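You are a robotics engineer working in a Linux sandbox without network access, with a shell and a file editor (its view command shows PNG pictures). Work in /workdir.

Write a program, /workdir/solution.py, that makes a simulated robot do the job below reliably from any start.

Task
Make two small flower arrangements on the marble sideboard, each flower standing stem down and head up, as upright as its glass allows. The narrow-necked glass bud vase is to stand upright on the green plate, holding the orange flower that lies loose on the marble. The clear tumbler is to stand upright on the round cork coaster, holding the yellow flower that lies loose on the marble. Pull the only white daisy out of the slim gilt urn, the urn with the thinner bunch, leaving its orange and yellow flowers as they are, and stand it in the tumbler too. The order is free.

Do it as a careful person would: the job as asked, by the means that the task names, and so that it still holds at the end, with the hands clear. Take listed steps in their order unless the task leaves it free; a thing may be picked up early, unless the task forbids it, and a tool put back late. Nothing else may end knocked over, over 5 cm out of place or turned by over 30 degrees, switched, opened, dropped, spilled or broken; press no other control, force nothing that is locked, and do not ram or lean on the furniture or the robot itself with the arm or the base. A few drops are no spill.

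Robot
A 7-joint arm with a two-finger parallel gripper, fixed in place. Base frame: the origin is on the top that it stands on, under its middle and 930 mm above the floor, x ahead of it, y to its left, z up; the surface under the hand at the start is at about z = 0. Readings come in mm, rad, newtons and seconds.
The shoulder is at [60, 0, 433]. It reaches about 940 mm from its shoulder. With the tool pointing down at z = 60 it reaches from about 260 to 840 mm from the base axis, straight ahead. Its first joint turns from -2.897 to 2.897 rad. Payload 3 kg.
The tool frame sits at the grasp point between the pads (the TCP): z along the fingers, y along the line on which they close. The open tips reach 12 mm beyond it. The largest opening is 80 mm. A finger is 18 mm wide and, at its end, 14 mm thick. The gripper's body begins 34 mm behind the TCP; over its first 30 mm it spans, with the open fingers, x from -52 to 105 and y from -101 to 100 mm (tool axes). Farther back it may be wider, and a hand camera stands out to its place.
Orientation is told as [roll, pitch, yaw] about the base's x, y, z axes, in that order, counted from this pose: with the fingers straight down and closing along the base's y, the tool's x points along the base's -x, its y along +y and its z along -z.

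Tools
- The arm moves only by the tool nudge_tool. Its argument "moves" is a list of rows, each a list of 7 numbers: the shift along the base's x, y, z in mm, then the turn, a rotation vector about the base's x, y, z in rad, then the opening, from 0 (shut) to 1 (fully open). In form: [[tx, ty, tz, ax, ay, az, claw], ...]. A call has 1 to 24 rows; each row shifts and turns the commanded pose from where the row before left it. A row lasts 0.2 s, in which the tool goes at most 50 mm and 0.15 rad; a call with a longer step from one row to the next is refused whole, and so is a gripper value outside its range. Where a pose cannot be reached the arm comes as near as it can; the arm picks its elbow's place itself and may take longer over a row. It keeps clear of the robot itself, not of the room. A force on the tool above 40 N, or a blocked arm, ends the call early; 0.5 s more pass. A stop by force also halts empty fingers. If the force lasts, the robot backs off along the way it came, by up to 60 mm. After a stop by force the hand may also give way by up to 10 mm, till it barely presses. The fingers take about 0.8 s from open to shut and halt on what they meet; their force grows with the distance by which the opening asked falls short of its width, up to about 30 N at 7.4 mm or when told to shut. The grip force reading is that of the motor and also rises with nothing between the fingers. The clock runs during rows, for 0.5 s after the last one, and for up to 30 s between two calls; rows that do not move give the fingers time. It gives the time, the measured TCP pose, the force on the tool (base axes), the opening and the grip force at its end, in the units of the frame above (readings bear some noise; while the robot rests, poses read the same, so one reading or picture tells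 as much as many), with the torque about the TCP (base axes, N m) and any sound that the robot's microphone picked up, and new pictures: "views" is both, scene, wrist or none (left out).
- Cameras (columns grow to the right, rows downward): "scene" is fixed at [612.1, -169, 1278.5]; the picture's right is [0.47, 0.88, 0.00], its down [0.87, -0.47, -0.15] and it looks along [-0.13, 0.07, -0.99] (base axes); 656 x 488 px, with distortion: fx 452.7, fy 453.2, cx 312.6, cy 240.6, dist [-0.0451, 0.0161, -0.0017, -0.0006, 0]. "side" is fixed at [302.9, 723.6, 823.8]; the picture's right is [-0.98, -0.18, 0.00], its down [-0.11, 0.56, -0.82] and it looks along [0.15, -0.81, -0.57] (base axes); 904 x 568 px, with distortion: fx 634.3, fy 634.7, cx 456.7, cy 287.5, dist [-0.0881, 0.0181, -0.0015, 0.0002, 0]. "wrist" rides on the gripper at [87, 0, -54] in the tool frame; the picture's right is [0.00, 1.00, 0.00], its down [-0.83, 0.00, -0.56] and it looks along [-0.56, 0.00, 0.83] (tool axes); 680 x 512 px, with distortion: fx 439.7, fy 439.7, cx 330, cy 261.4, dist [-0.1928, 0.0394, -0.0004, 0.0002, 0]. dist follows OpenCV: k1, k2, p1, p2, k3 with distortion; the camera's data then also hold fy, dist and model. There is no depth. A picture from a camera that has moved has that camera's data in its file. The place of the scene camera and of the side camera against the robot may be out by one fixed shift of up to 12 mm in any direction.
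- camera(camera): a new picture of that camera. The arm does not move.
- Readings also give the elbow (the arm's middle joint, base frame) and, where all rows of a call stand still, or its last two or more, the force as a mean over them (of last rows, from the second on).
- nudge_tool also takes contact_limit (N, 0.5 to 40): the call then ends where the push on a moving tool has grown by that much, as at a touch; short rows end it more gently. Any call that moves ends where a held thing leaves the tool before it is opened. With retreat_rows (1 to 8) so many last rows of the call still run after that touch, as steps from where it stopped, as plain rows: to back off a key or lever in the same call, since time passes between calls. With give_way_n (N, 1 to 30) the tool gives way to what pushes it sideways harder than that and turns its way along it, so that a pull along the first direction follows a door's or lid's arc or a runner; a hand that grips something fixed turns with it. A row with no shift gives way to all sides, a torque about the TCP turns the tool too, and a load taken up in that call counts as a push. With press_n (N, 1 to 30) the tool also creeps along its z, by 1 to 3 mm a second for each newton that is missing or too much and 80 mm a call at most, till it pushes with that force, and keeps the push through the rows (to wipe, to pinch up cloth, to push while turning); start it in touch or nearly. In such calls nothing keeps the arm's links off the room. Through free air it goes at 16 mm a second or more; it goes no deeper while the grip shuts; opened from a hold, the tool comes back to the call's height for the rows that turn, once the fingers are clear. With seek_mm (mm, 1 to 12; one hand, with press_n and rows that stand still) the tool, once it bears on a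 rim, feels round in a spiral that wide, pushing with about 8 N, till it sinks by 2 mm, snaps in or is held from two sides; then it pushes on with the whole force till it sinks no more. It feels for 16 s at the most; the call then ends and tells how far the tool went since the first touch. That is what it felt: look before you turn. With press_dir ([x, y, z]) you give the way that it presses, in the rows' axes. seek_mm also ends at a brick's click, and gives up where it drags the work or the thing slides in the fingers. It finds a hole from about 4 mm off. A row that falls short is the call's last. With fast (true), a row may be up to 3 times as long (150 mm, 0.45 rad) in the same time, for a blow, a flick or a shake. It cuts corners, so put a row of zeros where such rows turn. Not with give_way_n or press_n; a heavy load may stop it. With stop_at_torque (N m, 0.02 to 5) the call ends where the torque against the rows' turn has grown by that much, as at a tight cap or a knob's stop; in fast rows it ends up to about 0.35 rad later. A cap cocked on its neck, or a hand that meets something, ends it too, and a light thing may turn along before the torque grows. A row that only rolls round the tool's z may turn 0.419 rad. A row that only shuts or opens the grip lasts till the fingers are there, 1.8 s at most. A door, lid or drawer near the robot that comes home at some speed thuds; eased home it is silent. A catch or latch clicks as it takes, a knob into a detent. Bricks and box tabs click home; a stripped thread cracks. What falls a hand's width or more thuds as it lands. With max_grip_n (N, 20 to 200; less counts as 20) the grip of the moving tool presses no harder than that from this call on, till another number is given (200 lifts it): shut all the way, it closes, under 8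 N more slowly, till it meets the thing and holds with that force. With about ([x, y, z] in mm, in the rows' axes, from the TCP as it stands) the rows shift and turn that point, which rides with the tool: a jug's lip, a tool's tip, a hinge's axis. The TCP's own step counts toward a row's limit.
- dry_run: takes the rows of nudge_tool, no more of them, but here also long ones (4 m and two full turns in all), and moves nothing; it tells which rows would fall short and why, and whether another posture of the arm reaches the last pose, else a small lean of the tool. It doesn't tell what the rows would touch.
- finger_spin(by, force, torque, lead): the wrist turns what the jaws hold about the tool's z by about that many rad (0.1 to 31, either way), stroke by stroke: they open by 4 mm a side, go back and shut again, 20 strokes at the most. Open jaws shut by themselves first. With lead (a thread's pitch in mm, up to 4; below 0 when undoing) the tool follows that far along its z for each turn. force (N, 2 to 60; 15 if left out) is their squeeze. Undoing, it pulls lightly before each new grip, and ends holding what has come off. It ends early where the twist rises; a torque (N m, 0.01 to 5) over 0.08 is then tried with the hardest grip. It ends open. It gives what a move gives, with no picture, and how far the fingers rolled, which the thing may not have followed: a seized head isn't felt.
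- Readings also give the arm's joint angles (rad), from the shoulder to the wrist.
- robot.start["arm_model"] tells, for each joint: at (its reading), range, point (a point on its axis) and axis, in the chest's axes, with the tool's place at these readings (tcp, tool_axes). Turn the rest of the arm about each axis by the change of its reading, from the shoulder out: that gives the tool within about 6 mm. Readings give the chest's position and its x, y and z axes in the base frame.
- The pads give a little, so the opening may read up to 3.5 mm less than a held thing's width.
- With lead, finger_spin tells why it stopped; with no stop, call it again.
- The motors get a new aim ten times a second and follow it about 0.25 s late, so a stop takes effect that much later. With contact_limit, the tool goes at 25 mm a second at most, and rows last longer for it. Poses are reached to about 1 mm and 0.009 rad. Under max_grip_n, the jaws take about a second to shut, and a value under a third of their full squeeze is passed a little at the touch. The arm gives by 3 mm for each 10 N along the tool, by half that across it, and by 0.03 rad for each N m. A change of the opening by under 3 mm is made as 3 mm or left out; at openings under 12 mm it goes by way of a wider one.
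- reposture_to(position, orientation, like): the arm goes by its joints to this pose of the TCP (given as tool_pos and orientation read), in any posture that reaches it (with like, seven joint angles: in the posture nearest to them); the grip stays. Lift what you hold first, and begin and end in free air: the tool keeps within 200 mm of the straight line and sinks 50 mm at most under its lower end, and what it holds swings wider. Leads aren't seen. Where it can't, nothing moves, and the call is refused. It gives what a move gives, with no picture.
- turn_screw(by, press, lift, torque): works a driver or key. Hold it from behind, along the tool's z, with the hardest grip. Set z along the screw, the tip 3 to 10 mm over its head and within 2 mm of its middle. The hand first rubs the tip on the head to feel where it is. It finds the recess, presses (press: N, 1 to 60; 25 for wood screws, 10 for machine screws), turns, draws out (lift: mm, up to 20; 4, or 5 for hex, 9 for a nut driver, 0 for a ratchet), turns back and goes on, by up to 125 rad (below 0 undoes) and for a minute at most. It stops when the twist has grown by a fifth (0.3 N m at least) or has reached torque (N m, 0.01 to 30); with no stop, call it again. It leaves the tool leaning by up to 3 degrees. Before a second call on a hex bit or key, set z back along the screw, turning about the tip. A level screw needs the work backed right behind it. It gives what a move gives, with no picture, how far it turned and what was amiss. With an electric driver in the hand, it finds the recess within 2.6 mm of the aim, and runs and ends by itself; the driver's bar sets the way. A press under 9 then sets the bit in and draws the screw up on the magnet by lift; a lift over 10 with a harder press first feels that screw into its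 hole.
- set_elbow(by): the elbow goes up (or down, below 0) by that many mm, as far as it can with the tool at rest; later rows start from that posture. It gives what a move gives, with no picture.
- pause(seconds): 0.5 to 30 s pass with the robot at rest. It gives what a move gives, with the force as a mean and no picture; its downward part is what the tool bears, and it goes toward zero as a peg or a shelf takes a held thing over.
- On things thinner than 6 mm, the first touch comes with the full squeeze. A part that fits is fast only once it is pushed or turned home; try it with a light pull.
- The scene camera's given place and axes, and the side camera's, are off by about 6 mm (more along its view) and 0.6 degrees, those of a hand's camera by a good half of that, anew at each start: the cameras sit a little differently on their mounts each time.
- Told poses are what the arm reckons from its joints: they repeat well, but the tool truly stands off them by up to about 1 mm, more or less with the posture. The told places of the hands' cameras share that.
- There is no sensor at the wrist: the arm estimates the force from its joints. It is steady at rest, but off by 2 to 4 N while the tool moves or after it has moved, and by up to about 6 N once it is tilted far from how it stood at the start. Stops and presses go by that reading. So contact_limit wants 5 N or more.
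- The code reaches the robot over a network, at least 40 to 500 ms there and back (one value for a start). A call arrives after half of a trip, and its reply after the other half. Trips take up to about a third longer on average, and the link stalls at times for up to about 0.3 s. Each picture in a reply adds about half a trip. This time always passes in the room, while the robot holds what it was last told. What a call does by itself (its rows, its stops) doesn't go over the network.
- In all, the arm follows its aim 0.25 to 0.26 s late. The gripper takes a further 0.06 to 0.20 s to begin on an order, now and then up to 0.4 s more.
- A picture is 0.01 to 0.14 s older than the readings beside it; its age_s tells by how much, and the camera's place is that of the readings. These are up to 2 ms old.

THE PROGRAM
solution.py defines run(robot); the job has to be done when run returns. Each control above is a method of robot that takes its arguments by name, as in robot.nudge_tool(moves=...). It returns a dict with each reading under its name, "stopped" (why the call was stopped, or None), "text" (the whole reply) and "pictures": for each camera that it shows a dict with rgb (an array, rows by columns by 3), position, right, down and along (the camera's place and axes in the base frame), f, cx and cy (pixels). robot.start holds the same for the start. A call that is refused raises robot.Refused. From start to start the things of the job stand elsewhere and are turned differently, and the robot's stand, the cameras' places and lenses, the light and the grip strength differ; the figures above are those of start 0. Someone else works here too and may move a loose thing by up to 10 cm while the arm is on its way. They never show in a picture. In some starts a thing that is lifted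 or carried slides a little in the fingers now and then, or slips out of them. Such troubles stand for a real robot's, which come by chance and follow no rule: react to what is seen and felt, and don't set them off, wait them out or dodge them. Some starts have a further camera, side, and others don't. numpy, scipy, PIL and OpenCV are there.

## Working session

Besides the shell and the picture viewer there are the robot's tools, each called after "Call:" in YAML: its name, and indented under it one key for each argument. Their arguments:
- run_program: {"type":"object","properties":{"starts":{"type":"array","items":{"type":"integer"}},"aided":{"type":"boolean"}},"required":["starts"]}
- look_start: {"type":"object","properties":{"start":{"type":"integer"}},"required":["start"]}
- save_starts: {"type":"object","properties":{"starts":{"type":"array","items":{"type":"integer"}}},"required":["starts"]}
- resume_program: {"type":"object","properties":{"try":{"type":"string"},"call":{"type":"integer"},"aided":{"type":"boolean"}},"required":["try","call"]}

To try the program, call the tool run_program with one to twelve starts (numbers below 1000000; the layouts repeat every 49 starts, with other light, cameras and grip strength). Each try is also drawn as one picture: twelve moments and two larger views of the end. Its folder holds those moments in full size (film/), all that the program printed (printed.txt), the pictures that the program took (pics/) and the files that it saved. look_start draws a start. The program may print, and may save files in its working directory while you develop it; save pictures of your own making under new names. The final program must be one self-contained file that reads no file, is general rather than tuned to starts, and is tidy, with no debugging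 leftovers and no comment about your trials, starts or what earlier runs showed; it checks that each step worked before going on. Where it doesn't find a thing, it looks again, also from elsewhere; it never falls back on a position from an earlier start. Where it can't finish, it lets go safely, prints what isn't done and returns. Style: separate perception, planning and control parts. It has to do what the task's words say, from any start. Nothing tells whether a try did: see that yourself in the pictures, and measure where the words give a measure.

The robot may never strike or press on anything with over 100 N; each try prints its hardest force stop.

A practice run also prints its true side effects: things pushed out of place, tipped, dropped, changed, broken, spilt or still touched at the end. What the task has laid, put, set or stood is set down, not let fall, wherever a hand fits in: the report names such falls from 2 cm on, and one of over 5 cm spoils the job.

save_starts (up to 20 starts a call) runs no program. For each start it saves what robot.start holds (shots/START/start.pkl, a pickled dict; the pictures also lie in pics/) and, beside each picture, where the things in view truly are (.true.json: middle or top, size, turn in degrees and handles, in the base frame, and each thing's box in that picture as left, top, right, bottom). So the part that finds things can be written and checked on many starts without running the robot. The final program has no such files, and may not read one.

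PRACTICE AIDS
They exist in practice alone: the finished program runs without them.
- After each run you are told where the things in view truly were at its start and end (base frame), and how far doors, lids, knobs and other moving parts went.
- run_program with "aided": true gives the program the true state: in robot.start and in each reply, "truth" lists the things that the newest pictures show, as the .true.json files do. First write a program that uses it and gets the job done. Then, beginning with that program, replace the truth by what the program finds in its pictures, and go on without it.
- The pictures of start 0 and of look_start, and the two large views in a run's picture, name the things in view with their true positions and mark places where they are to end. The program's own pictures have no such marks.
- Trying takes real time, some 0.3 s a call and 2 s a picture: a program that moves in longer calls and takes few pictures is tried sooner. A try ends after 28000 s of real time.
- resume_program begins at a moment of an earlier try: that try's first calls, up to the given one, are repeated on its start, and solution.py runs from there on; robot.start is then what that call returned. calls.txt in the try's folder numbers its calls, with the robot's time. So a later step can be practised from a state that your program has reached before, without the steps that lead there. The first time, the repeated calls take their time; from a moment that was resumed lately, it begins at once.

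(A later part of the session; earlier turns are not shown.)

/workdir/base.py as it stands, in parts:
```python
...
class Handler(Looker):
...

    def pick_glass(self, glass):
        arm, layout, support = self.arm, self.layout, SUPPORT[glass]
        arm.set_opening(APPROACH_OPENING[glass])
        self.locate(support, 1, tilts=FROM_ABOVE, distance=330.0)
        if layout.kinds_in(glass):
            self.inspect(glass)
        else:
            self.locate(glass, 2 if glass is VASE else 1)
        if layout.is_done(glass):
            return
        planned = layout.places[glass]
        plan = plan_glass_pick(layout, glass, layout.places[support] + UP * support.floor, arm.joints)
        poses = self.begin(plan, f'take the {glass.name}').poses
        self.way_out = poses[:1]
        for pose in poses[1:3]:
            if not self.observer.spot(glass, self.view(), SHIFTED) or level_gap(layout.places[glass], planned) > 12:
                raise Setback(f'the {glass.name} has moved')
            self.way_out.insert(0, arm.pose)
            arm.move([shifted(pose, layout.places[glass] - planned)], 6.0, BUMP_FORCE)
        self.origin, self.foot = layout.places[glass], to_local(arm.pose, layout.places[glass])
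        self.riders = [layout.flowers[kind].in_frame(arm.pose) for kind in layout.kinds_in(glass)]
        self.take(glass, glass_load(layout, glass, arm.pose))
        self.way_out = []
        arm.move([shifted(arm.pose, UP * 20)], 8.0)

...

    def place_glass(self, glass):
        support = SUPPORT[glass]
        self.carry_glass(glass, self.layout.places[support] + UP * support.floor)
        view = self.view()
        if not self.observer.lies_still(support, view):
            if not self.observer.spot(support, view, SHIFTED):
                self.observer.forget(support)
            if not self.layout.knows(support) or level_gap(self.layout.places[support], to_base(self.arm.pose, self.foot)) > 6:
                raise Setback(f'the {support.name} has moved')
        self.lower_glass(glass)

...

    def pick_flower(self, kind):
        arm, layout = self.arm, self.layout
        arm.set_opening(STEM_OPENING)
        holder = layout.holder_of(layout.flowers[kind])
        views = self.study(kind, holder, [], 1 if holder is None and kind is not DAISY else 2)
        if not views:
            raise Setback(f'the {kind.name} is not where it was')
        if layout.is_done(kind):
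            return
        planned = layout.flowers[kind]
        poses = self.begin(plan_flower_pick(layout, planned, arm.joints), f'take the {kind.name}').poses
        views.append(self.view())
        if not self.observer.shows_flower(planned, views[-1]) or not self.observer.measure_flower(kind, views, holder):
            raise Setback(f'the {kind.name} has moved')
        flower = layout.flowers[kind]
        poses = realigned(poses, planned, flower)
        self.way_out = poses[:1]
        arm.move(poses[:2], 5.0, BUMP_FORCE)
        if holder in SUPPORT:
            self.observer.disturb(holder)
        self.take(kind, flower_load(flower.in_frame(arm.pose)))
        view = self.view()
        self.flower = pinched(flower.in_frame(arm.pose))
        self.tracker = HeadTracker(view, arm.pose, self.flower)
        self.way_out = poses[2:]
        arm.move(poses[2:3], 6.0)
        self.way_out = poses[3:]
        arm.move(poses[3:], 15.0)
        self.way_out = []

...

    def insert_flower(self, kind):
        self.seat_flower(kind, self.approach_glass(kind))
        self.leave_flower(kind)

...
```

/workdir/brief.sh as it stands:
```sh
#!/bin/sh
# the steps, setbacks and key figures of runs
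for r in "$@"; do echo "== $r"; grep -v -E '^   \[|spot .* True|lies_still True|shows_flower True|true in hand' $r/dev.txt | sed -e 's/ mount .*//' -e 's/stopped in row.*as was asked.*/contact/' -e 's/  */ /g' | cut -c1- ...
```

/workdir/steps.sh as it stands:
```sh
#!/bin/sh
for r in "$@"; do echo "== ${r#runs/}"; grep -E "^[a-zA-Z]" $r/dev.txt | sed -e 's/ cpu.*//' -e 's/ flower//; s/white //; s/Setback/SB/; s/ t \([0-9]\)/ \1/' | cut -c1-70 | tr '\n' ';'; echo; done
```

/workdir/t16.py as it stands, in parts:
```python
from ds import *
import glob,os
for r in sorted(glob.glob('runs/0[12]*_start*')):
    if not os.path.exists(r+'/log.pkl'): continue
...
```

Call:
run_program:
  starts: [0,3,4,7,10,21,22,34]
  aided: true

```text
start 0: the program ran to its end; ended at 393 s after 199 calls; force stops 0; side effects: none; picture: runs/034_start0/film.png
truly, at the start (base frame, mm): spare silk marigold middle [480.0, 34.0, 13.0], turned 180.0 degrees; bud vase top [465.0, -167.0, 12.0], turned -162.0 degrees; bud vase middle [465.0, -167.0, 75.0], turned -162.0 degrees; side plate top [643.0, 84.0, 6.0], turned -171.0 degrees; tumbler middle [896.0, -172.0, 46.0], turned -65.0 degrees; coaster top [660.0, -156.0, 6.0], turned -75.0 degrees; silk daisy middle [238.0, -185.0, 319.0], turned -180.0 degrees; tumbler top [896.0, -172.0, 12.0], turned -65.0 degrees; spare silk marigold middle [360.0, 34.0, 13.0], turned 180.0 degrees; silk marigold middle [277.0, -307.0, 288.0], turned 180.0 degrees; silk marigold middle [331.0, -282.0, 285.0], turned 180.0 degrees; silk marigold middle [353.0, -243.0, 282.0], turned -180.0 degrees; silk marigold middle [218.0, -284.0, 283.0], turned -180.0 degrees; silk marigold middle [343.0, -176.0, 288.0], turned 180.0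 degrees; silk marigold middle [192.0, -252.0, 281.0], turned 180.0 degrees; silk marigold middle [320.0, -301.0, 250.0], turned 180.0 degrees
truly, at the end (base frame, mm): spare silk marigold middle [642.0, 85.0, 133.0], turned 26.0 degrees; bud vase top [644.0, 83.0, 18.0], turned -163.0 degrees; bud vase middle [644.0, 83.0, 81.0], turned -163.0 degrees; side plate top [643.0, 84.0, 6.0], turned -171.0 degrees; tumbler middle [659.0, -154.0, 52.0], turned -91.0 degrees; coaster top [660.0, -156.0, 6.0], turned -75.0 degrees; silk daisy middle [618.0, -220.0, 104.0], turned -77.0 degrees; tumbler top [659.0, -154.0, 18.0], turned -91.0 degrees; spare silk marigold middle [632.0, -130.0, 133.0], turned 44.0 degrees; silk marigold middle [323.0, -142.0, 289.0], turned -180.0 degrees; silk marigold middle [343.0, -176.0, 288.0], turned 180.0 degrees; silk marigold middle [250.0, -128.0, 278.0], turned 180.0 degrees; silk marigold middle [195.0, -183.0, 287.0], turned -180.0 degrees; silk marigold middle [353.0, -243.0, 282.0], turned -180.0 degrees; silk marigold middle [276.0, -130.0, 251.0], turned 180.0 degrees; silk marigold middle [331.0, -282.0, 285.0], turned 180.0 degrees
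truly, parts that move: drawer key turns from 0 (shut) to 90 (open) degrees: -0 at the start, -0 to -0 on the way, -0 at the end; silver drawer slides from 0 (shut) to 400 (open) mm: 0 at the start, 0 to 0 on the way, 0 at the end; silver drawer ring turns from 0 (shut) to 120 (open) degrees: 0 at the start, 0 to 0 on the way, 0 at the end

start 3: the program ran to its end; ended at 302 s after 163 calls; force stops 0; side effects: none; picture: runs/034_start3/film.png
truly, at the start (base frame, mm): spare silk marigold middle [380.0, -16.0, 13.0], turned 180.0 degrees; bud vase middle [331.0, -206.0, 75.0], turned 82.0 degrees; side plate top [704.0, 35.0, 6.0], turned -15.0 degrees; tumbler middle [846.0, -238.0, 46.0], turned 128.0 degrees; coaster top [474.0, -234.0, 6.0], turned -150.0 degrees; silk daisy middle [138.0, -235.0, 319.0], turned -180.0 degrees; tumbler top [846.0, -238.0, 12.0], turned 128.0 degrees; spare silk marigold middle [260.0, -16.0, 13.0], turned 180.0 degrees; silk marigold middle [243.0, -226.0, 288.0], turned 180.0 degrees; silk marigold middle [223.0, -192.0, 289.0], turned -180.0 degrees; silk marigold middle [253.0, -293.0, 282.0], turned -180.0 degrees; silk marigold middle [250.0, -216.0, 251.0], turned 180.0 degrees; silk marigold middle [253.0, -261.0, 251.0], turned -180.0 degrees; silk marigold middle [150.0, -178.0, 278.0], turned 180.0 degrees; silk marigold middle [231.0, -332.0, 285.0], turned 180.0 degrees; silk marigold middle [176.0, -180.0, 251.0], turned 180.0 degrees
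truly, at the end (base frame, mm): spare silk marigold middle [702.0, 36.0, 133.0], turned 28.0 degrees; bud vase top [703.0, 34.0, 18.0], turned 131.0 degrees; bud vase middle [703.0, 34.0, 81.0], turned 131.0 degrees; side plate top [704.0, 35.0, 6.0], turned -15.0 degrees; tumbler middle [471.0, -231.0, 52.0], turned 51.0 degrees; coaster top [474.0, -234.0, 6.0], turned -150.0 degrees; silk daisy middle [525.0, -288.0, 104.0], turned 1.0 degrees; tumbler top [471.0, -231.0, 18.0], turned 51.0 degrees; spare silk marigold middle [260.0, -16.0, 13.0], turned 180.0 degrees; silk marigold middle [223.0, -192.0, 289.0], turned -180.0 degrees; silk marigold middle [243.0, -226.0, 288.0], turned 180.0 degrees; silk marigold middle [150.0, -178.0, 278.0], turned 180.0 degrees; silk marigold middle [253.0, -293.0, 282.0], turned -180.0 degrees
truly, parts that move: drawer key turns from 0 (shut) to 90 (open) degrees: -0 at the start, -0 to -0 on the way, -0 at the end; silver drawer slides from 0 (shut) to 400 (open) mm: 0 at the start, 0 to 0 on the way, 0 at the end; silver drawer ring turns from 0 (shut) to 120 (open) degrees: 0 at the start, 0 to 0 on the way, 0 at the end

start 4: the program ran to its end; ended at 454 s after 222 calls; force stops 0; side effects: none; picture: runs/034_start4/film.png
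truly, at the start (base frame, mm): spare silk marigold middle [380.0, -16.0, 13.0], turned 180.0 degrees; bud vase top [341.0, -200.0, 12.0], turned 145.0 degrees; bud vase middle [341.0, -200.0, 75.0], turned 145.0 degrees; side plate top [629.0, 14.0, 6.0], turned 80.0 degrees; tumbler middle [851.0, -24.0, 46.0], turned -92.0 degrees; coaster top [820.0, -184.0, 6.0], turned 4.0 degrees; silk daisy middle [138.0, -235.0, 319.0], turned -180.0 degrees; tumbler top [851.0, -24.0, 12.0], turned -92.0 degrees; spare silk marigold middle [260.0, -16.0, 13.0], turned 180.0 degrees; silk marigold middle [223.0, -192.0, 289.0], turned -180.0 degrees; silk marigold middle [243.0, -226.0, 288.0], turned 180.0 degrees; silk marigold middle [250.0, -216.0, 251.0], turned 180.0 degrees; silk marigold middle [253.0, -293.0, 282.0], turned -180.0 degrees; silk marigold middle [150.0, -178.0, 278.0], turned 180.0 degrees; silk marigold middle [253.0, -261.0, 251.0], turned -180.0 degrees; silk marigold middle [176.0, -180.0, 251.0], turned 180.0 degrees
truly, at the end (base frame, mm): spare silk marigold middle [628.0, 12.0, 133.0], turned 16.0 degrees; bud vase top [630.0, 15.0, 18.0], turned -135.0 degrees; bud vase middle [630.0, 15.0, 81.0], turned -135.0 degrees; side plate top [629.0, 14.0, 6.0], turned 80.0 degrees; tumbler middle [821.0, -185.0, 52.0], turned -95.0 degrees; coaster top [820.0, -184.0, 6.0], turned 4.0 degrees; silk daisy middle [781.0, -251.0, 103.0], turned -72.0 degrees; tumbler top [821.0, -185.0, 18.0], turned -95.0 degrees; spare silk marigold middle [786.0, -194.0, 132.0], turned 52.0 degrees; silk marigold middle [223.0, -192.0, 289.0], turned -180.0 degrees; silk marigold middle [243.0, -226.0, 288.0], turned 180.0 degrees; silk marigold middle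 [150.0, -178.0, 278.0], turned 180.0 degrees; silk marigold middle [253.0, -293.0, 282.0], turned -180.0 degrees
truly, parts that move: drawer key turns from 0 (shut) to 90 (open) degrees: -0 at the start, -0 to -0 on the way, -0 at the end; silver drawer slides from 0 (shut) to 400 (open) mm: 0 at the start, 0 to 0 on the way, 0 at the end; silver drawer ring turns from 0 (shut) to 120 (open) degrees: 0 at the start, 0 to 0 on the way, 0 at the end; candle drawer ring turns from 0 (shut) to 120 (open) degrees: 0 at the start, 0 to 0 on the way, 0 at the end

start 7: the program ran to its end; ended at 361 s after 193 calls; force stops 0; side effects: none; picture: runs/034_start7/film.png
truly, at the start (base frame, mm): spare silk marigold middle [328.0, -351.0, 13.0], turned 135.0 degrees; bud vase top [176.0, -457.0, 12.0], turned 62.0 degrees; bud vase middle [176.0, -457.0, 75.0], turned 62.0 degrees; side plate top [603.0, -508.0, 6.0], turned -127.0 degrees; tumbler middle [503.0, -714.0, 46.0], turned 149.0 degrees; coaster top [331.0, -618.0, 6.0], turned -98.0 degrees; silk daisy middle [3.0, -335.0, 319.0], turned 135.0 degrees; tumbler top [503.0, -714.0, 12.0], turned 149.0 degrees; spare silk marigold middle [243.0, -266.0, 13.0], turned 135.0 degrees; silk marigold middle [92.0, -364.0, 289.0], turned 135.0 degrees; silk marigold middle [83.0, -402.0, 288.0], turned 135.0 degrees; silk marigold middle [51.0, -303.0, 278.0], turned 135.0 degrees; silk marigold middle [43.0, -456.0, 282.0], turned 135.0 degrees; silk marigold middle [95.0, -401.0, 251.0], turned 135.0 degrees; silk marigold middle [69.0, -322.0, 251.0], turned 135.0 degrees; silk marigold middle [65.0, -434.0, 251.0], turned 135.0 degrees
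truly, at the end (base frame, mm): spare silk marigold middle [604.0, -511.0, 133.0], turned -6.0 degrees; bud vase top [604.0, -508.0, 18.0], turned 113.0 degrees; bud vase middle [604.0, -508.0, 81.0], turned 113.0 degrees; side plate top [603.0, -508.0, 6.0], turned -127.0 degrees; tumbler middle [330.0, -615.0, 52.0], turned 149.0 degrees; coaster top [331.0, -618.0, 6.0], turned -98.0 degrees; silk daisy middle [263.0, -653.0, 104.0], turned -104.0 degrees; tumbler top [330.0, -615.0, 18.0], turned 149.0 degrees; spare silk marigold middle [328.0, -580.0, 132.0], turned -46.0 degrees; silk marigold middle [92.0, -364.0, 289.0], turned 135.0 degrees; silk marigold middle [51.0, -303.0, 278.0], turned 135.0 degrees; silk marigold middle [83.0, -402.0, 288.0], turned 135.0 degrees; silk marigold middle [-26.0, -303.0, 287.0], turned 135.0 degrees; silk marigold middle [69.0, -322.0, 251.0], turned 135.0 degrees; silk marigold middle [43.0, -456.0, 282.0], turned 135.0 degrees
truly, parts that move: drawer key turns from 0 (shut) to 90 (open) degrees: -0 at the start, -0 to -0 on the way, -0 at the end; silver drawer slides from 0 (shut) to 400 (open) mm: 0 at the start, 0 to 0 on the way, 0 at the end; silver drawer ring turns from 0 (shut) to 120 (open) degrees: 0 at the start, 0 to 0 on the way, 0 at the end; candle drawer ring turns from 0 (shut) to 120 (open) degrees: 0 at the start, 0 to 0 on the way, 0 at the end

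start 10: the program ran to its end; ended at 392 s after 211 calls; force stops 0; side effects: none; picture: runs/034_start10/film.png
truly, at the start (base frame, mm): spare silk marigold middle [328.0, -280.0, 13.0], turned 135.0 degrees; bud vase top [307.0, -413.0, 12.0], turned 149.0 degrees; bud vase middle [307.0, -413.0, 75.0], turned 149.0 degrees; side plate top [549.0, -464.0, 6.0], turned 130.0 degrees; tumbler middle [467.0, -732.0, 46.0], turned -34.0 degrees; coaster top [382.0, -584.0, 6.0], turned 0.0 degrees; silk daisy middle [3.0, -264.0, 319.0], turned 135.0 degrees; tumbler top [467.0, -732.0, 12.0], turned -34.0 degrees; spare silk marigold middle [243.0, -195.0, 13.0], turned 135.0 degrees; silk marigold middle [92.0, -293.0, 289.0], turned 135.0 degrees; silk marigold middle [83.0, -332.0, 288.0], turned 135.0 degrees; silk marigold middle [51.0, -232.0, 278.0], turned 135.0 degrees; silk marigold middle [69.0, -252.0, 251.0], turned 135.0 degrees; silk marigold middle [95.0, -330.0, 251.0], turned 135.0 degrees; silk marigold middle [43.0, -386.0, 282.0], turned 135.0 degrees; silk marigold middle [65.0, -363.0, 251.0], turned 135.0 degrees
truly, at the end (base frame, mm): spare silk marigold middle [547.0, -462.0, 133.0], turned 12.0 degrees; bud vase top [548.0, -464.0, 18.0], turned 149.0 degrees; bud vase middle [548.0, -464.0, 81.0], turned 149.0 degrees; side plate top [549.0, -464.0, 6.0], turned 130.0 degrees; tumbler middle [384.0, -581.0, 52.0], turned -57.0 degrees; coaster top [382.0, -584.0, 6.0], turned 0.0 degrees; silk daisy middle [310.0, -601.0, 103.0], turned -118.0 degrees; tumbler top [384.0, -581.0, 18.0], turned -57.0 degrees; spare silk marigold middle [383.0, -545.0, 132.0], turned 1.0 degrees; silk marigold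 middle [92.0, -293.0, 289.0], turned 135.0 degrees; silk marigold middle [83.0, -332.0, 288.0], turned 135.0 degrees; silk marigold middle [51.0, -232.0, 278.0], turned 135.0 degrees; silk marigold middle [43.0, -386.0, 282.0], turned 135.0 degrees; silk marigold middle [-26.0, -232.0, 287.0], turned 135.0 degrees; silk marigold middle [-1.0, -398.0, 285.0], turned 135.0 degrees; silk marigold middle [69.0, -252.0, 251.0], turned 135.0 degrees
truly, parts that move: silver drawer slides from 0 (shut) to 400 (open) mm: 0 at the start, 0 to 0 on the way, 0 at the end; drawer key turns from 0 (shut) to 90 (open) degrees: -0 at the start, -0 to -0 on the way, -0 at the end; silver drawer ring turns from 0 (shut) to 120 (open) degrees: 0 at the start, 0 to 0 on the way, 0 at the end

start 21: the program ran to its end; ended at 437 s after 200 calls; force stops 0; side effects: none; picture: runs/034_start21/film.png
truly, at the start (base frame, mm): spare silk marigold middle [328.0, -351.0, 13.0], turned 135.0 degrees; bud vase top [317.0, -642.0, 12.0], turned 33.0 degrees; bud vase middle [317.0, -642.0, 75.0], turned 33.0 degrees; side plate top [619.0, -600.0, 6.0], turned -21.0 degrees; tumbler middle [429.0, -767.0, 46.0], turned -24.0 degrees; coaster top [383.0, -458.0, 6.0], turned -134.0 degrees; silk daisy middle [3.0, -335.0, 319.0], turned 135.0 degrees; tumbler top [428.0, -767.0, 12.0], turned -24.0 degrees; spare silk marigold middle [243.0, -266.0, 13.0], turned 135.0 degrees
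truly, at the end (base frame, mm): spare silk marigold middle [620.0, -598.0, 133.0], turned -13.0 degrees; bud vase top [620.0, -600.0, 18.0], turned 9.0 degrees; bud vase middle [620.0, -600.0, 81.0], turned 9.0 degrees; side plate top [619.0, -600.0, 6.0], turned -21.0 degrees; tumbler middle [390.0, -454.0, 52.0], turned -24.0 degrees; coaster top [384.0, -457.0, 6.0], turned -134.0 degrees; silk daisy middle [376.0, -530.0, 103.0], turned -50.0 degrees; tumbler top [390.0, -454.0, 18.0], turned -24.0 degrees; spare silk marigold middle [420.0, -435.0, 132.0], turned -13.0 degrees; silk marigold middle [92.0, -364.0, 289.0], turned 135.0 degrees; silk marigold middle [51.0, -303.0, 278.0], turned 135.0 degrees; silk marigold middle [83.0, -402.0, 288.0], turned 135.0 degrees; silk marigold middle [-26.0, -303.0, 287.0], turned 135.0 degrees; silk marigold middle [69.0, -322.0, 251.0], turned 135.0 degrees; silk marigold middle [43.0, -456.0, 282.0], turned 135.0 degrees
truly, parts that move: silver drawer slides from 0 (shut) to 400 (open) mm: 0 at the start, 0 to 0 on the way, 0 at the end; drawer key turns from 0 (shut) to 90 (open) degrees: -0 at the start, -0 to -0 on the way, -0 at the end; silver drawer ring turns from 0 (shut) to 120 (open) degrees: 0 at the start, 0 to 0 on the way, 0 at the end

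start 22: the program ran to its end; ended at 456 s after 214 calls; force stops 0; side effects: none; picture: runs/034_start22/film.png
truly, at the start (base frame, mm): spare silk marigold middle [430.0, -16.0, 13.0], turned 180.0 degrees; bud vase top [375.0, -201.0, 12.0], turned 126.0 degrees; bud vase middle [375.0, -201.0, 75.0], turned 126.0 degrees; side plate top [604.0, 14.0, 6.0], turned 14.0 degrees; tumbler middle [833.0, 7.0, 46.0], turned 86.0 degrees; coaster top [759.0, -194.0, 6.0], turned 167.0 degrees; silk daisy middle [188.0, -235.0, 319.0], turned -180.0 degrees; tumbler top [833.0, 7.0, 12.0], turned 86.0 degrees; spare silk marigold middle [310.0, -16.0, 13.0], turned 180.0 degrees; silk marigold middle [273.0, -192.0, 289.0], turned -180.0 degrees; silk marigold middle [293.0, -226.0, 288.0], turned 180.0 degrees; silk marigold middle [200.0, -178.0, 278.0], turned 180.0 degrees
truly, at the end (base frame, mm): spare silk marigold middle [602.0, 9.0, 133.0], turned 30.0 degrees; bud vase top [604.0, 11.0, 18.0], turned 154.0 degrees; bud vase middle [604.0, 11.0, 81.0], turned 154.0 degrees; side plate top [604.0, 14.0, 6.0], turned 14.0 degrees; tumbler middle [753.0, -194.0, 52.0], turned 61.0 degrees; coaster top [758.0, -195.0, 6.0], turned 167.0 degrees; silk daisy middle [753.0, -271.0, 104.0], turned -42.0 degrees; tumbler top [753.0, -194.0, 18.0], turned 61.0 degrees; spare silk marigold middle [718.0, -184.0, 132.0], turned 76.0 degrees; silk marigold middle [273.0, -192.0, 289.0], turned -180.0 degrees; silk marigold middle [293.0, -226.0, 288.0], turned 180.0 degrees; silk marigold middle [200.0, -178.0, 278.0], turned 180.0 degrees; silk marigold middle [303.0, -293.0, 282.0], turned -180.0 degrees
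truly, parts that move: drawer key turns from 0 (shut) to 90 (open) degrees: -0 at the start, -0 to -0 on the way, -0 at the end; silver drawer slides from 0 (shut) to 400 (open) mm: 0 at the start, 0 to 0 on the way, 0 at the end; silver drawer ring turns from 0 (shut) to 120 (open) degrees: 0 at the start, 0 to 0 on the way, 0 at the end

start 34: the program ran to its end; ended at 385 s after 208 calls; force stops 0; side effects: none; picture: runs/034_start34/film.png
truly, at the start (base frame, mm): spare silk marigold middle [380.0, -16.0, 13.0], turned 180.0 degrees; bud vase top [397.0, -235.0, 12.0], turned -133.0 degrees; bud vase middle [397.0, -235.0, 75.0], turned -133.0 degrees; side plate top [602.0, 36.0, 6.0], turned -19.0 degrees; tumbler middle [841.0, -115.0, 46.0], turned -54.0 degrees; coaster top [581.0, -180.0, 6.0], turned -152.0 degrees; silk daisy middle [138.0, -235.0, 319.0], turned -180.0 degrees; tumbler top [841.0, -115.0, 12.0], turned -54.0 degrees; spare silk marigold middle [260.0, -16.0, 13.0], turned 180.0 degrees; silk marigold middle [253.0, -293.0, 282.0], turned -180.0 degrees; silk marigold middle [243.0, -226.0, 288.0], turned 180.0 degrees; silk marigold middle [231.0, -332.0, 285.0], turned 180.0 degrees; silk marigold middle [249.0, -319.0, 254.0], turned -180.0 degrees; silk marigold middle [177.0, -357.0, 288.0], turned 180.0 degrees; silk marigold middle [223.0, -192.0, 289.0], turned -180.0 degrees; silk marigold middle [253.0, -261.0, 251.0], turned -180.0 degrees
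truly, at the end (base frame, mm): spare silk marigold middle [602.0, 33.0, 133.0], turned 12.0 degrees; bud vase top [602.0, 36.0, 18.0], turned -158.0 degrees; bud vase middle [602.0, 36.0, 81.0], turned -158.0 degrees; side plate top [602.0, 36.0, 6.0], turned -19.0 degrees; tumbler middle [582.0, -177.0, 52.0], turned -25.0 degrees; coaster top [581.0, -180.0, 6.0], turned -152.0 degrees; silk daisy middle [564.0, -252.0, 103.0], turned -57.0 degrees; tumbler top [582.0, -177.0, 18.0], turned -25.0 degrees; spare silk marigold middle [548.0, -169.0, 133.0], turned 22.0 degrees; silk marigold middle [223.0, -192.0, 289.0], turned -180.0 degrees; silk marigold middle [243.0, -226.0, 288.0], turned 180.0 degrees; silk marigold middle [150.0, -178.0, 278.0], turned 180.0 degrees; silk marigold middle [253.0, -293.0, 282.0], turned -180.0 degrees
truly, parts that move: drawer key turns from 0 (shut) to 90 (open) degrees: -0 at the start, -0 to -0 on the way, -0 at the end; silver drawer slides from 0 (shut) to 400 (open) mm: 0 at the start, 0 to 0 on the way, 0 at the end; silver drawer ring turns from 0 (shut) to 120 (open) degrees: 0 at the start, 0 to 0 on the way, 0 at the end
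```

```bash
cd /workdir; ./steps.sh runs/034_* | sed 's/pick_glass/PG/g; s/place_glass/SG/g; s/pick_flower/PF/g; s/insert_flower/IF/g; s/inspect/I/g; s/bud vase/V/g; s/tumbler/T/g'; sed -i "s/'runs\/0\[12\]\*_start\*'/sys.argv[1]/; s/^import glob,os/import glob,os,sys/" t16.py; python t16.py 'runs/034_*'; ./brief.sh runs/034_start3 | sed -n '/inspect tumbler t 1[6-9]/,$p' | cut -c1-130 | head -40
```

```text
== 034_start0
search  1;PG V 16;SG V 52;PG T 66;SG T 92;I T 106;PF daisy 118;IF daisy 153;I T 194;PF yellow 205;IF yellow 228;I T 276;I V 288;PF orange 298;IF orange 320;I V 362;I T 375;go_to_lookout  386;Both arrangements are made.;END 393.0;
== 034_start10
search  1;PG V 17;SG V 50;PG T 64;SB: the T has moved.;PG T 85;SG T 109;I T 123;PF daisy 130;IF daisy 162;I T 196;PF yellow 205;IF yellow 232;I T 278;I V 289;PF orange 302;IF orange 322;I V 363;I T 373;go_to_lookout  384;Both arrangements are made.;END 391.5;
== 034_start21
search  1;PG V 18;SG V 62;PG T 78;SG T 109;I T 124;PF daisy 136;IF daisy 171;I T 206;PF yellow 216;IF yellow 244;I T 297;I V 311;PF orange 323;IF orange 355;I V 409;I T 418;go_to_lookout  430;Both arrangements are made.;END 436.7;
== 034_start22
search  1;PG V 17;SG V 59;PG T 74;SG T 100;I T 114;PF daisy 127;IF daisy 168;I T 222;PF yellow 231;IF yellow 259;I T 315;I V 331;PF orange 346;IF orange 368;I V 416;I T 428;go_to_lookout  444;Both arrangements are made.;END 455.7;
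== 034_start3
search  1;PG V 16;SG V 48;PG T 65;SG T 94;I T 108;PF daisy 119;IF daisy 153;I T 207;SB: no way was found to a place to look from.;I T 207;SB: no way was found to a place to look from.;I V 207;PF orange 220;IF orange 241;I V 286;go_to_lookout  295;Not done: the daisy does not stand upright in the T; the yellow ;END 301.6;
== 034_start34
search  1;PG V 17;SG V 48;PG T 62;SG T 86;I T 99;PF daisy 109;IF daisy 143;I T 181;PF yellow 188;IF yellow 214;I T 260;I V 274;PF orange 286;IF orange 312;I V 350;I T 360;go_to_lookout  370;Both arrangements are made.;END 384.8;
== 034_start4
search  1;PG V 19;SG V 52;PG T 68;SG T 107;I T 121;PF daisy 135;IF daisy 173;I T 211;PF yellow 227;IF yellow 257;I T 316;I V 332;PF orange 344;IF orange 374;I V 413;I T 426;go_to_lookout  443;Both arrangements are made.;END 453.4;
== 034_start7
search  1;PG V 13;SG V 43;PG T 59;SG T 82;I T 95;PF daisy 105;IF daisy 138;I T 170;PF yellow 181;IF yellow 205;I T 251;I V 262;PF orange 272;IF orange 293;I V 332;I T 341;go_to_lookout  353;Both arrangements are made.;END 360.6;
034_start0 calls 198 end 386 D (40, 104.0, 386) Y (3, 133.0, 386) O 2
034_start10 calls 211 end 384 D (39, 103.0, 384) Y (3, 132.0, 384) O 2
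034_start21 calls 200 end 430 D (40, 103.0, 430) Y (4, 132.0, 430) O 3
034_start22 calls 213 end 444 D (39, 104.0, 444) Y (3, 132.0, 444) O 3
034_start3 calls 163 end 295 D (40, 104.0, 295) Y None O 2
034_start34 calls 208 end 370 D (39, 103.0, 370) Y (3, 133.0, 370) O 2
034_start4 calls 222 end 443 D (40, 103.0, 443) Y (3, 132.0, 443) O 3
034_start7 calls 193 end 353 D (39, 104.0, 353) Y (3, 132.0, 353) O 3
```

View /workdir/runs/034_start22/film.png

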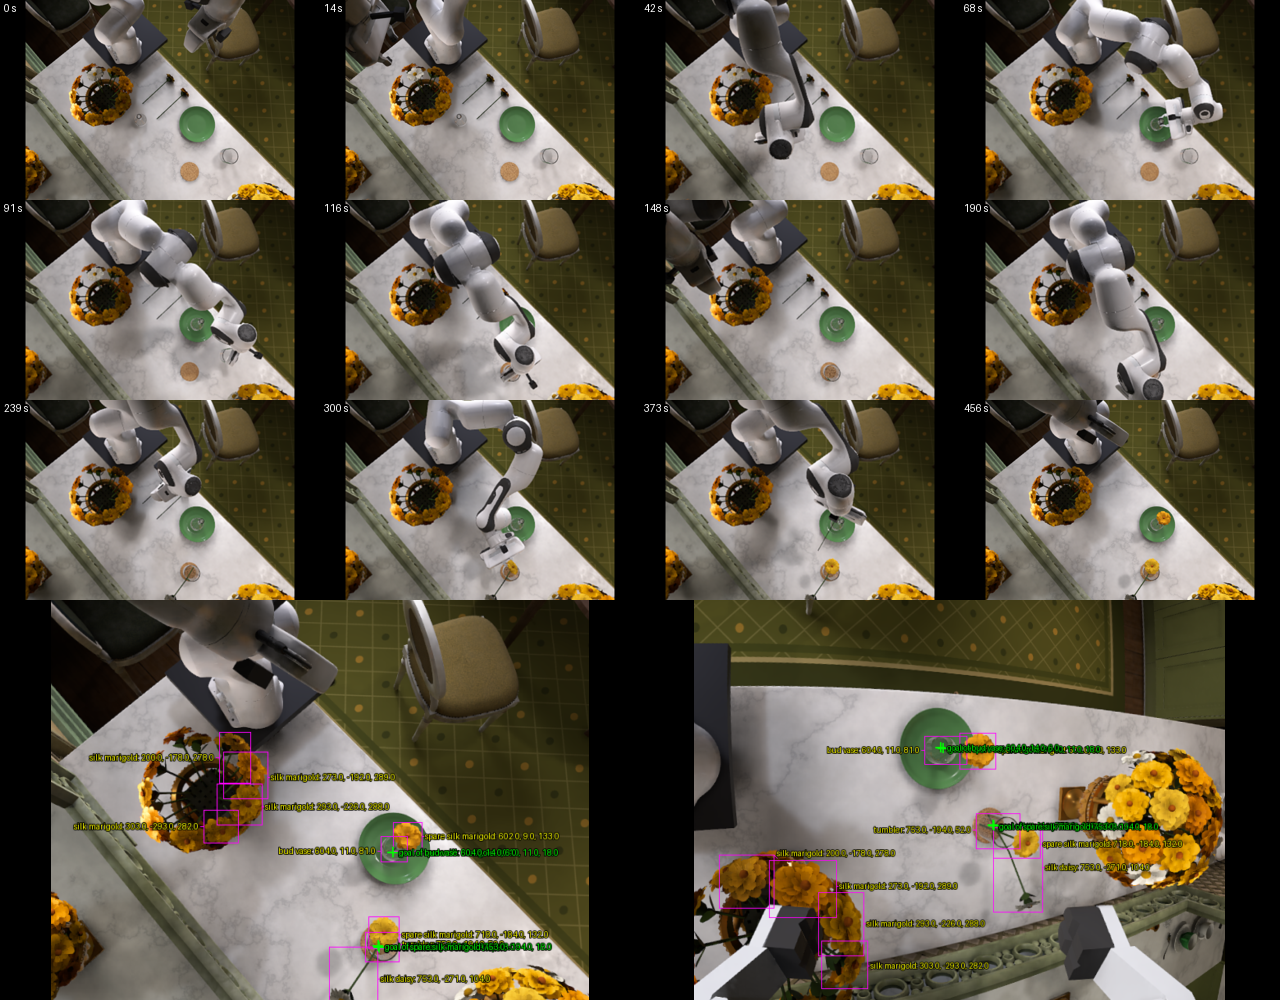

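```bash
cd /workdir && sed -n 127,230p src/34_search.py; grep -A14 "^insert_flower white" runs/034_start3/dev.txt | cut -c1-140 | tail -5; grep -B6 -A3 "no way" runs/034_start3/dev.txt | cut -c1-140 | head -14
```

```text
class Transit:
    """Finds a free way between two postures, as a list of postures joined by straight joint motions.

    The way keeps three gaps: to the room, to the marble's top, and to its front edge from within.
    """

    EASE = np.array([30.0, 150.0, 100.0])   # near its ends a way may be as tight as they are

    def __init__(self, start, goal, room, hand, marble, wanted):
        self.ends, self.room, self.hand, self.marble = np.array([start, goal]), room, hand, marble
        self.wanted, self.end_gaps = np.array(wanted), self.gaps(self.ends)
        self.random = np.random.default_rng(1)

    def gaps(self, joints):
        arm_gap, hand_gap = clearance(joints, self.room, self.hand)
        tool = ball_centres(joints, self.hand)[1]
        height = (tool[..., 2] - self.hand.balls[:, 3]).min(axis=1)
        within = self.marble.front - tool[:, -1] @ self.marble.outward if self.marble else np.full(len(joints), 1e3)
        return np.column_stack([np.minimum(arm_gap - 10, hand_gap), height, within])

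    def free(self, joints):
        away = np.linalg.norm((joints[:, None] - self.ends) * JOINT_WEIGHT, axis=2)[..., None]
        needed = np.minimum(self.wanted, (self.end_gaps - 1.5 + self.EASE * away).min(axis=1))
        return (self.gaps(joints) >= needed).all(axis=1)

    def reach(self, a, b):
        """How far the straight way from a to b is free: the posture there, and whether it is b."""
        count = int(np.linalg.norm((b - a) * JOINT_WEIGHT) / 0.03) + 2
        steps = np.linspace(a, b, count)
        blocked = np.flatnonzero(~self.free(steps))
        return (b, True) if not len(blocked) else (steps[max(blocked[0] - 2, 0)], False)

    def grow(self, tree, target):
        nodes, parents = tree
        near = int(np.argmin((((np.array(nodes) - target) * JOINT_WEIGHT) ** 2).sum(1)))
        node, arrived = self.reach(nodes[near], target)
        if arrived or norm(node - nodes[near]) > 0.04:
            nodes.append(node)
            parents.append(near)
            return node, arrived
        return None, False

    def sample(self, tree):
        if self.random.random() < 0.5:
            around = tree[0][self.random.integers(len(tree[0]))]
        else:
            around = self.ends[0] + self.random.random() * (self.ends[1] - self.ends[0])
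        spread = self.random.choice([0.15, 0.3, 0.6])
        return np.clip(around + self.random.normal(size=7) * spread / JOINT_WEIGHT, JOINT_LOW + 0.15, JOINT_HIGH - 0.15)

    def shorten(self, path):
        for _ in range(60):
            if len(path) == 2:
                break
            i, j = sorted(self.random.choice(len(path) - 1, 2, replace=False))
            a = path[i] + self.random.random() * (path[i + 1] - path[i])
            b = path[j] + self.random.random() * (path[j + 1] - path[j])
            if self.reach(a, b)[1]:
                path = path[:i + 1] + [a, b] + path[j + 1:]
        short, i = [path[0]], 0
        while i < len(path) - 1:
            i = next((j for j in range(len(path) - 1, i + 1, -1) if self.reach(path[i], path[j])[1]), i + 1)
            short.append(path[i])
        return short

    def find(self, tries):
        if self.reach(*self.ends)[1]:
            return list(self.ends)
        trees = [([end], [-1]) for end in self.ends]
        for k in range(tries):
            node, _ = self.grow(trees[k % 2], self.sample(trees[k % 2]))
            if node is not None and self.grow(trees[1 - k % 2], node)[1]:
                halves = []
                for nodes, parents in trees:
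                    half, index = [], len(nodes) - 1
                    while index >= 0:
                        half.append(nodes[index])
                        index = parents[index]
                    halves.append(half)
                return self.shorten(halves[0][::-1] + halves[1][1:])
        return None


def find_way(start, goal, room, hand, marble=None):
    """A way with as wide a berth as can be had; given the marble, it keeps the hand above it if it can."""
    for wanted, tries in (((35, 175, 40), 400), ((20, 100, 20), 600), ((20, 0, -np.inf), 600), ((8, 0, -np.inf), 1500)):
        way = Transit(start, goal, room, hand, marble, wanted).find(tries)
        if way is not None:
            return way
    return None


def short_hops(way):
    """Splits a way into hops in which the tool stays near a straight line."""
    hops = []
    for a, b in zip(way, way[1:]):
        count = int(np.ceil(max(np.abs((b - a) * JOINT_WEIGHT).max() / 0.6, 1e-6)))
        hops += list(np.linspace(a, b, count + 1)[1:])
    return hops


      track [ 1.2  0.2  1.   0.1 -0.4] 0.13 tilt 39.7 true tilt 40 off [-22.5  24.1   1.7]
   [28 follow_flower<steer] t 172 open 2.2
      track [-0.9 -0.1 -0.4 -0.1  1.1] 0.13 tilt 40.4 true tilt 40 off [-25.7  26.2   2.5]
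   [29 follow_flower<steer] t 175 open 2.2
      track [-0.8 -0.  -0.6 -0.2  0.4] 0.14 tilt 39.1 true tilt 38 off [-26.   27.5   2.2]
   [36 follow_flower<steer] t 196 open 2.2
      track [ 1.1  0.1  1.8  0.1 -2.1] 0.14 tilt 36.7 true tilt 38 off [-21.9  24.   -1.4]
   [37 follow_flower<seat_flower] t 201 open 2.2
      CHANGED tumbler [ 474. -234.   52.] -> [ 471. -231.   52.] 0
      track [-2.5 -0.1 -1.8 -0.4  2.2] 0.15 tilt 42.7 true tilt 41 off [-28.4  29.1   5.4]
inspect tumbler t 207 cpu 19 mount [ 3.8 -2.  -3.4 -0.1 -0.  -0.1]
Setback: no way was found to a place to look from.
inspect tumbler t 207 cpu 19 mount [ 3.8 -2.  -3.4 -0.1 -0.  -0.1]
Setback: no way was found to a place to look from.
inspect bud vase t 207 cpu 19 mount [ 3.8 -2.  -3.4 -0.1 -0.  -0.1]
   [38 look<locate] t 213 open 79.6
      spot bud vase True [702.7  34.4   6. ] err [-0.3  0.4]
```

```bash
cd /workdir && cat src/28_observer.py
```

```text
# =============================================================================
# Perception: keeping the layout up to date
# =============================================================================

THINGS = (SLIM_URN, FULL_URN, PLATE, COASTER, VASE, TUMBLER, DAISY, YELLOW, ORANGE)
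FROM_AFAR, FROM_NEAR = 0.1, 0.3     # how well a flower's stem has to match
HUE_BETWEEN = 38.5                  # between orange and yellow petals
CLOSE_BY, SHIFTED = 30.0, 130.0     # how far off a thing is looked for: as measured, and as someone may have moved it


def is_plain(circle, thing):
    """Whether a circle can be trusted by itself: veins in the marble may look like a part of the vase's rim."""
    return thing is not VASE or circle.share > 0.72


def may_be(kind, hue):
    """Whether a marigold of some hue may be of a kind; the backs of its petals look redder than their faces."""
    return hue > HUE_BETWEEN - 1.5 if kind is YELLOW else hue < HUE_BETWEEN + 1.5


class Observer:
    """Holds the layout and changes it by what pictures show."""

    def __init__(self):
        self.layout, self.mount, self.sightings = Layout(), Mount(), {}

    @property
    def missing(self):
        return [thing for thing in THINGS if not self.layout.knows(thing) and thing is not self.layout.held]

    def forget(self, *things):
        for thing in things:
            for table in (self.layout.urns, self.layout.places, self.layout.flowers, self.sightings):
                table.pop(thing, None)

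    def disturb(self, glass):
        """Takes note that a glass may be nudged, so that earlier sights no longer tell its exact place."""
        for thing in (glass, SUPPORT[glass]):
            self.sightings.pop(thing, None)

    def past_urns(self, views):
        outlines = urn_outlines(self.layout)
        return [view.without(outlines) for view in views]

    def note(self, thing, view, circle):
        """Takes in one sight of a round thing; the last few sights of it, unmoved, give its place."""
        places, sightings = self.layout.places, self.sightings.get(thing)
        if view.mount is None:
            places.setdefault(thing, circle.centre - UP * thing.height)
            return
        sight = Sightings(circle.centre[2], [view.told], [unit(to_local(view.pose, circle.centre))])
        if sightings and level_gap(circle.centre, places[thing]) < self.mount.leeway(sightings, sight):
            sightings.poses += sight.poses
            sightings.rays += sight.rays
        else:
            self.sightings[thing] = sight
            self.mount.series += [sight] * (thing is not COASTER)   # its edge has no sharp height
        self.mount.adjust()
        for known, sightings in self.sightings.items():
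            hits, weights = sightings.hits(self.mount.pose)
            places[known] = at_height(np.average(hits[-3:], 0, weights[-3:] ** 2), sightings.height - known.height)

    def spot(self, thing, view, reach=CLOSE_BY):
        """Measures a round thing within reach of its believed place, and tells whether it was seen."""
        for limit in sorted({CLOSE_BY, reach}):
            circle = find_circle(self.past_urns([view])[0], thing, self.layout, self.layout.places[thing], limit)
            if circle and (limit == CLOSE_BY or is_plain(circle, thing)):
                self.note(thing, view, circle)
                return True
        return False

    def lies_still(self, support, view):
        """Whether the colour of a half hidden support fits its believed place about as well as any near it."""
        chart = Chart.around(self.layout.places[support], 3 * support.radius, support.radius / 16)
        colour, seen = chart.lay(view, view.glaze if support is PLATE else view.cork, support.height)
        evidence = ((colour > 0.35) - np.float32(0.35)) * seen
        fit = cv2.filter2D(evidence, -1, chart.ring(-chart.pitch, 0.94 * support.radius), borderType=cv2.BORDER_CONSTANT)
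        return fit[48, 48] > fit[16:81, 16:81].max() - 0.08

    def search_round(self, thing, views):
        found = [(circle, view) for view in views if (circle := find_circle(view, thing, self.layout)) and is_plain(circle, thing)]
        if found:
            circle, best = max(found, key=lambda pair: pair[0].share + 0.3 * pair[1].trust)
            self.note(thing, best, circle)
            for view in views:
                if view is not best and view.mount:
                    self.spot(thing, view)

    def match_flower(self, kind, views, holder, least, others, near=None):
        """A flower of some shape in a holder or lying, maybe near a guess, apart from other flowers."""
        if holder is not SLIM_URN:
            heads = [ball_points(other.head, HEAD_RADIUS) for other in others if kind is not DAISY]
            views = [view.without(heads) for view in self.past_urns(views)]
        about = near.head if near else self.layout.floor_of(holder)[0] + UP * 180 if holder else self.layout.marble.along * 450
        search = FlowerSearch(views, self.layout, kind, holder, about, others)
        guesses = search.guesses() if holder else search.shaken(near.frame[None], 15.0, 5000) if near else search.lying_guesses()
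        flower, stem, head = search.best(guesses)
        hidden_stem = holder is SLIM_URN and least == FROM_AFAR
        return flower if head > least + 0.1 and (stem > least or hidden_stem) else None

    def measure_flower(self, kind, views, holder):
        """Measures a flower from near, in a holder or else lying, and tells whether it was seen."""
        flowers = self.layout.flowers
        others = [flower for flower in flowers.values() if flower.kind is not kind]
        if holder:
            flower = self.match_flower(kind, views, holder, FROM_NEAR, others)
        else:
            flower = (self.match_flower(kind, views, None, FROM_NEAR, others, flowers[kind])
                      or self.match_flower(kind, views[-1:], None, FROM_NEAR, others))
            if flower and kind is not DAISY and not may_be(kind, petal_hue(views, flower)):
                return False
        if flower:
            flowers[kind] = flower
        return flower is not None

    def shows_flower(self, flower, view):
        """Whether a picture from close by shows a flower where it is believed to be."""
        holder = self.layout.holder_of(flower)
        stem, head = FlowerSearch([view], self.layout, flower.kind, holder, flower.head).matches(flower.frame[None], 4.0)[:2, 0]
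        return head > 0.25 and (stem > 0.2 or flower.kind is DAISY)

    def search_flowers(self, views):
        flowers = self.layout.flowers
        for kind, holder in ((DAISY, SLIM_URN), (DAISY, TUMBLER), (YELLOW, TUMBLER), (ORANGE, VASE), (DAISY, None)):
            if kind in self.missing and (holder is None or self.layout.knows(holder)):
                if flower := self.match_flower(kind, views, holder, FROM_AFAR, flowers.values()):
                    flowers[kind] = flower
        wanted, lying = [kind for kind in (ORANGE, YELLOW) if kind in self.missing], []
        for kind in wanted:
            if flower := self.match_flower(kind, views, None, FROM_AFAR, [*flowers.values(), *lying]):
                lying.append(flower)
        hues = [petal_hue(views, flower) for flower in lying]
        for flower, hue in zip(lying, hues):
            kind = wanted[-1] if hue > (np.mean(hues) if len(hues) == 2 else HUE_BETWEEN) else wanted[0]
            if may_be(kind, hue):
                flowers[kind] = Flower(kind, flower.frame)

    def survey(self, views):
        """Searches some pictures for all that is missing."""
        layout = self.layout
        layout.marble = layout.marble or find_marble(views)
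        for urn in (SLIM_URN, FULL_URN):
            if not layout.knows(urn):
                place = find_urn(views, layout.marble, urn, layout.urns.values()) if layout.marble else None
                if place is None:
                    return
                layout.urns[urn] = place
        for thing in self.missing:
            if isinstance(thing, Round):
                self.search_round(thing, self.past_urns(views))
        self.search_flowers(views)
```

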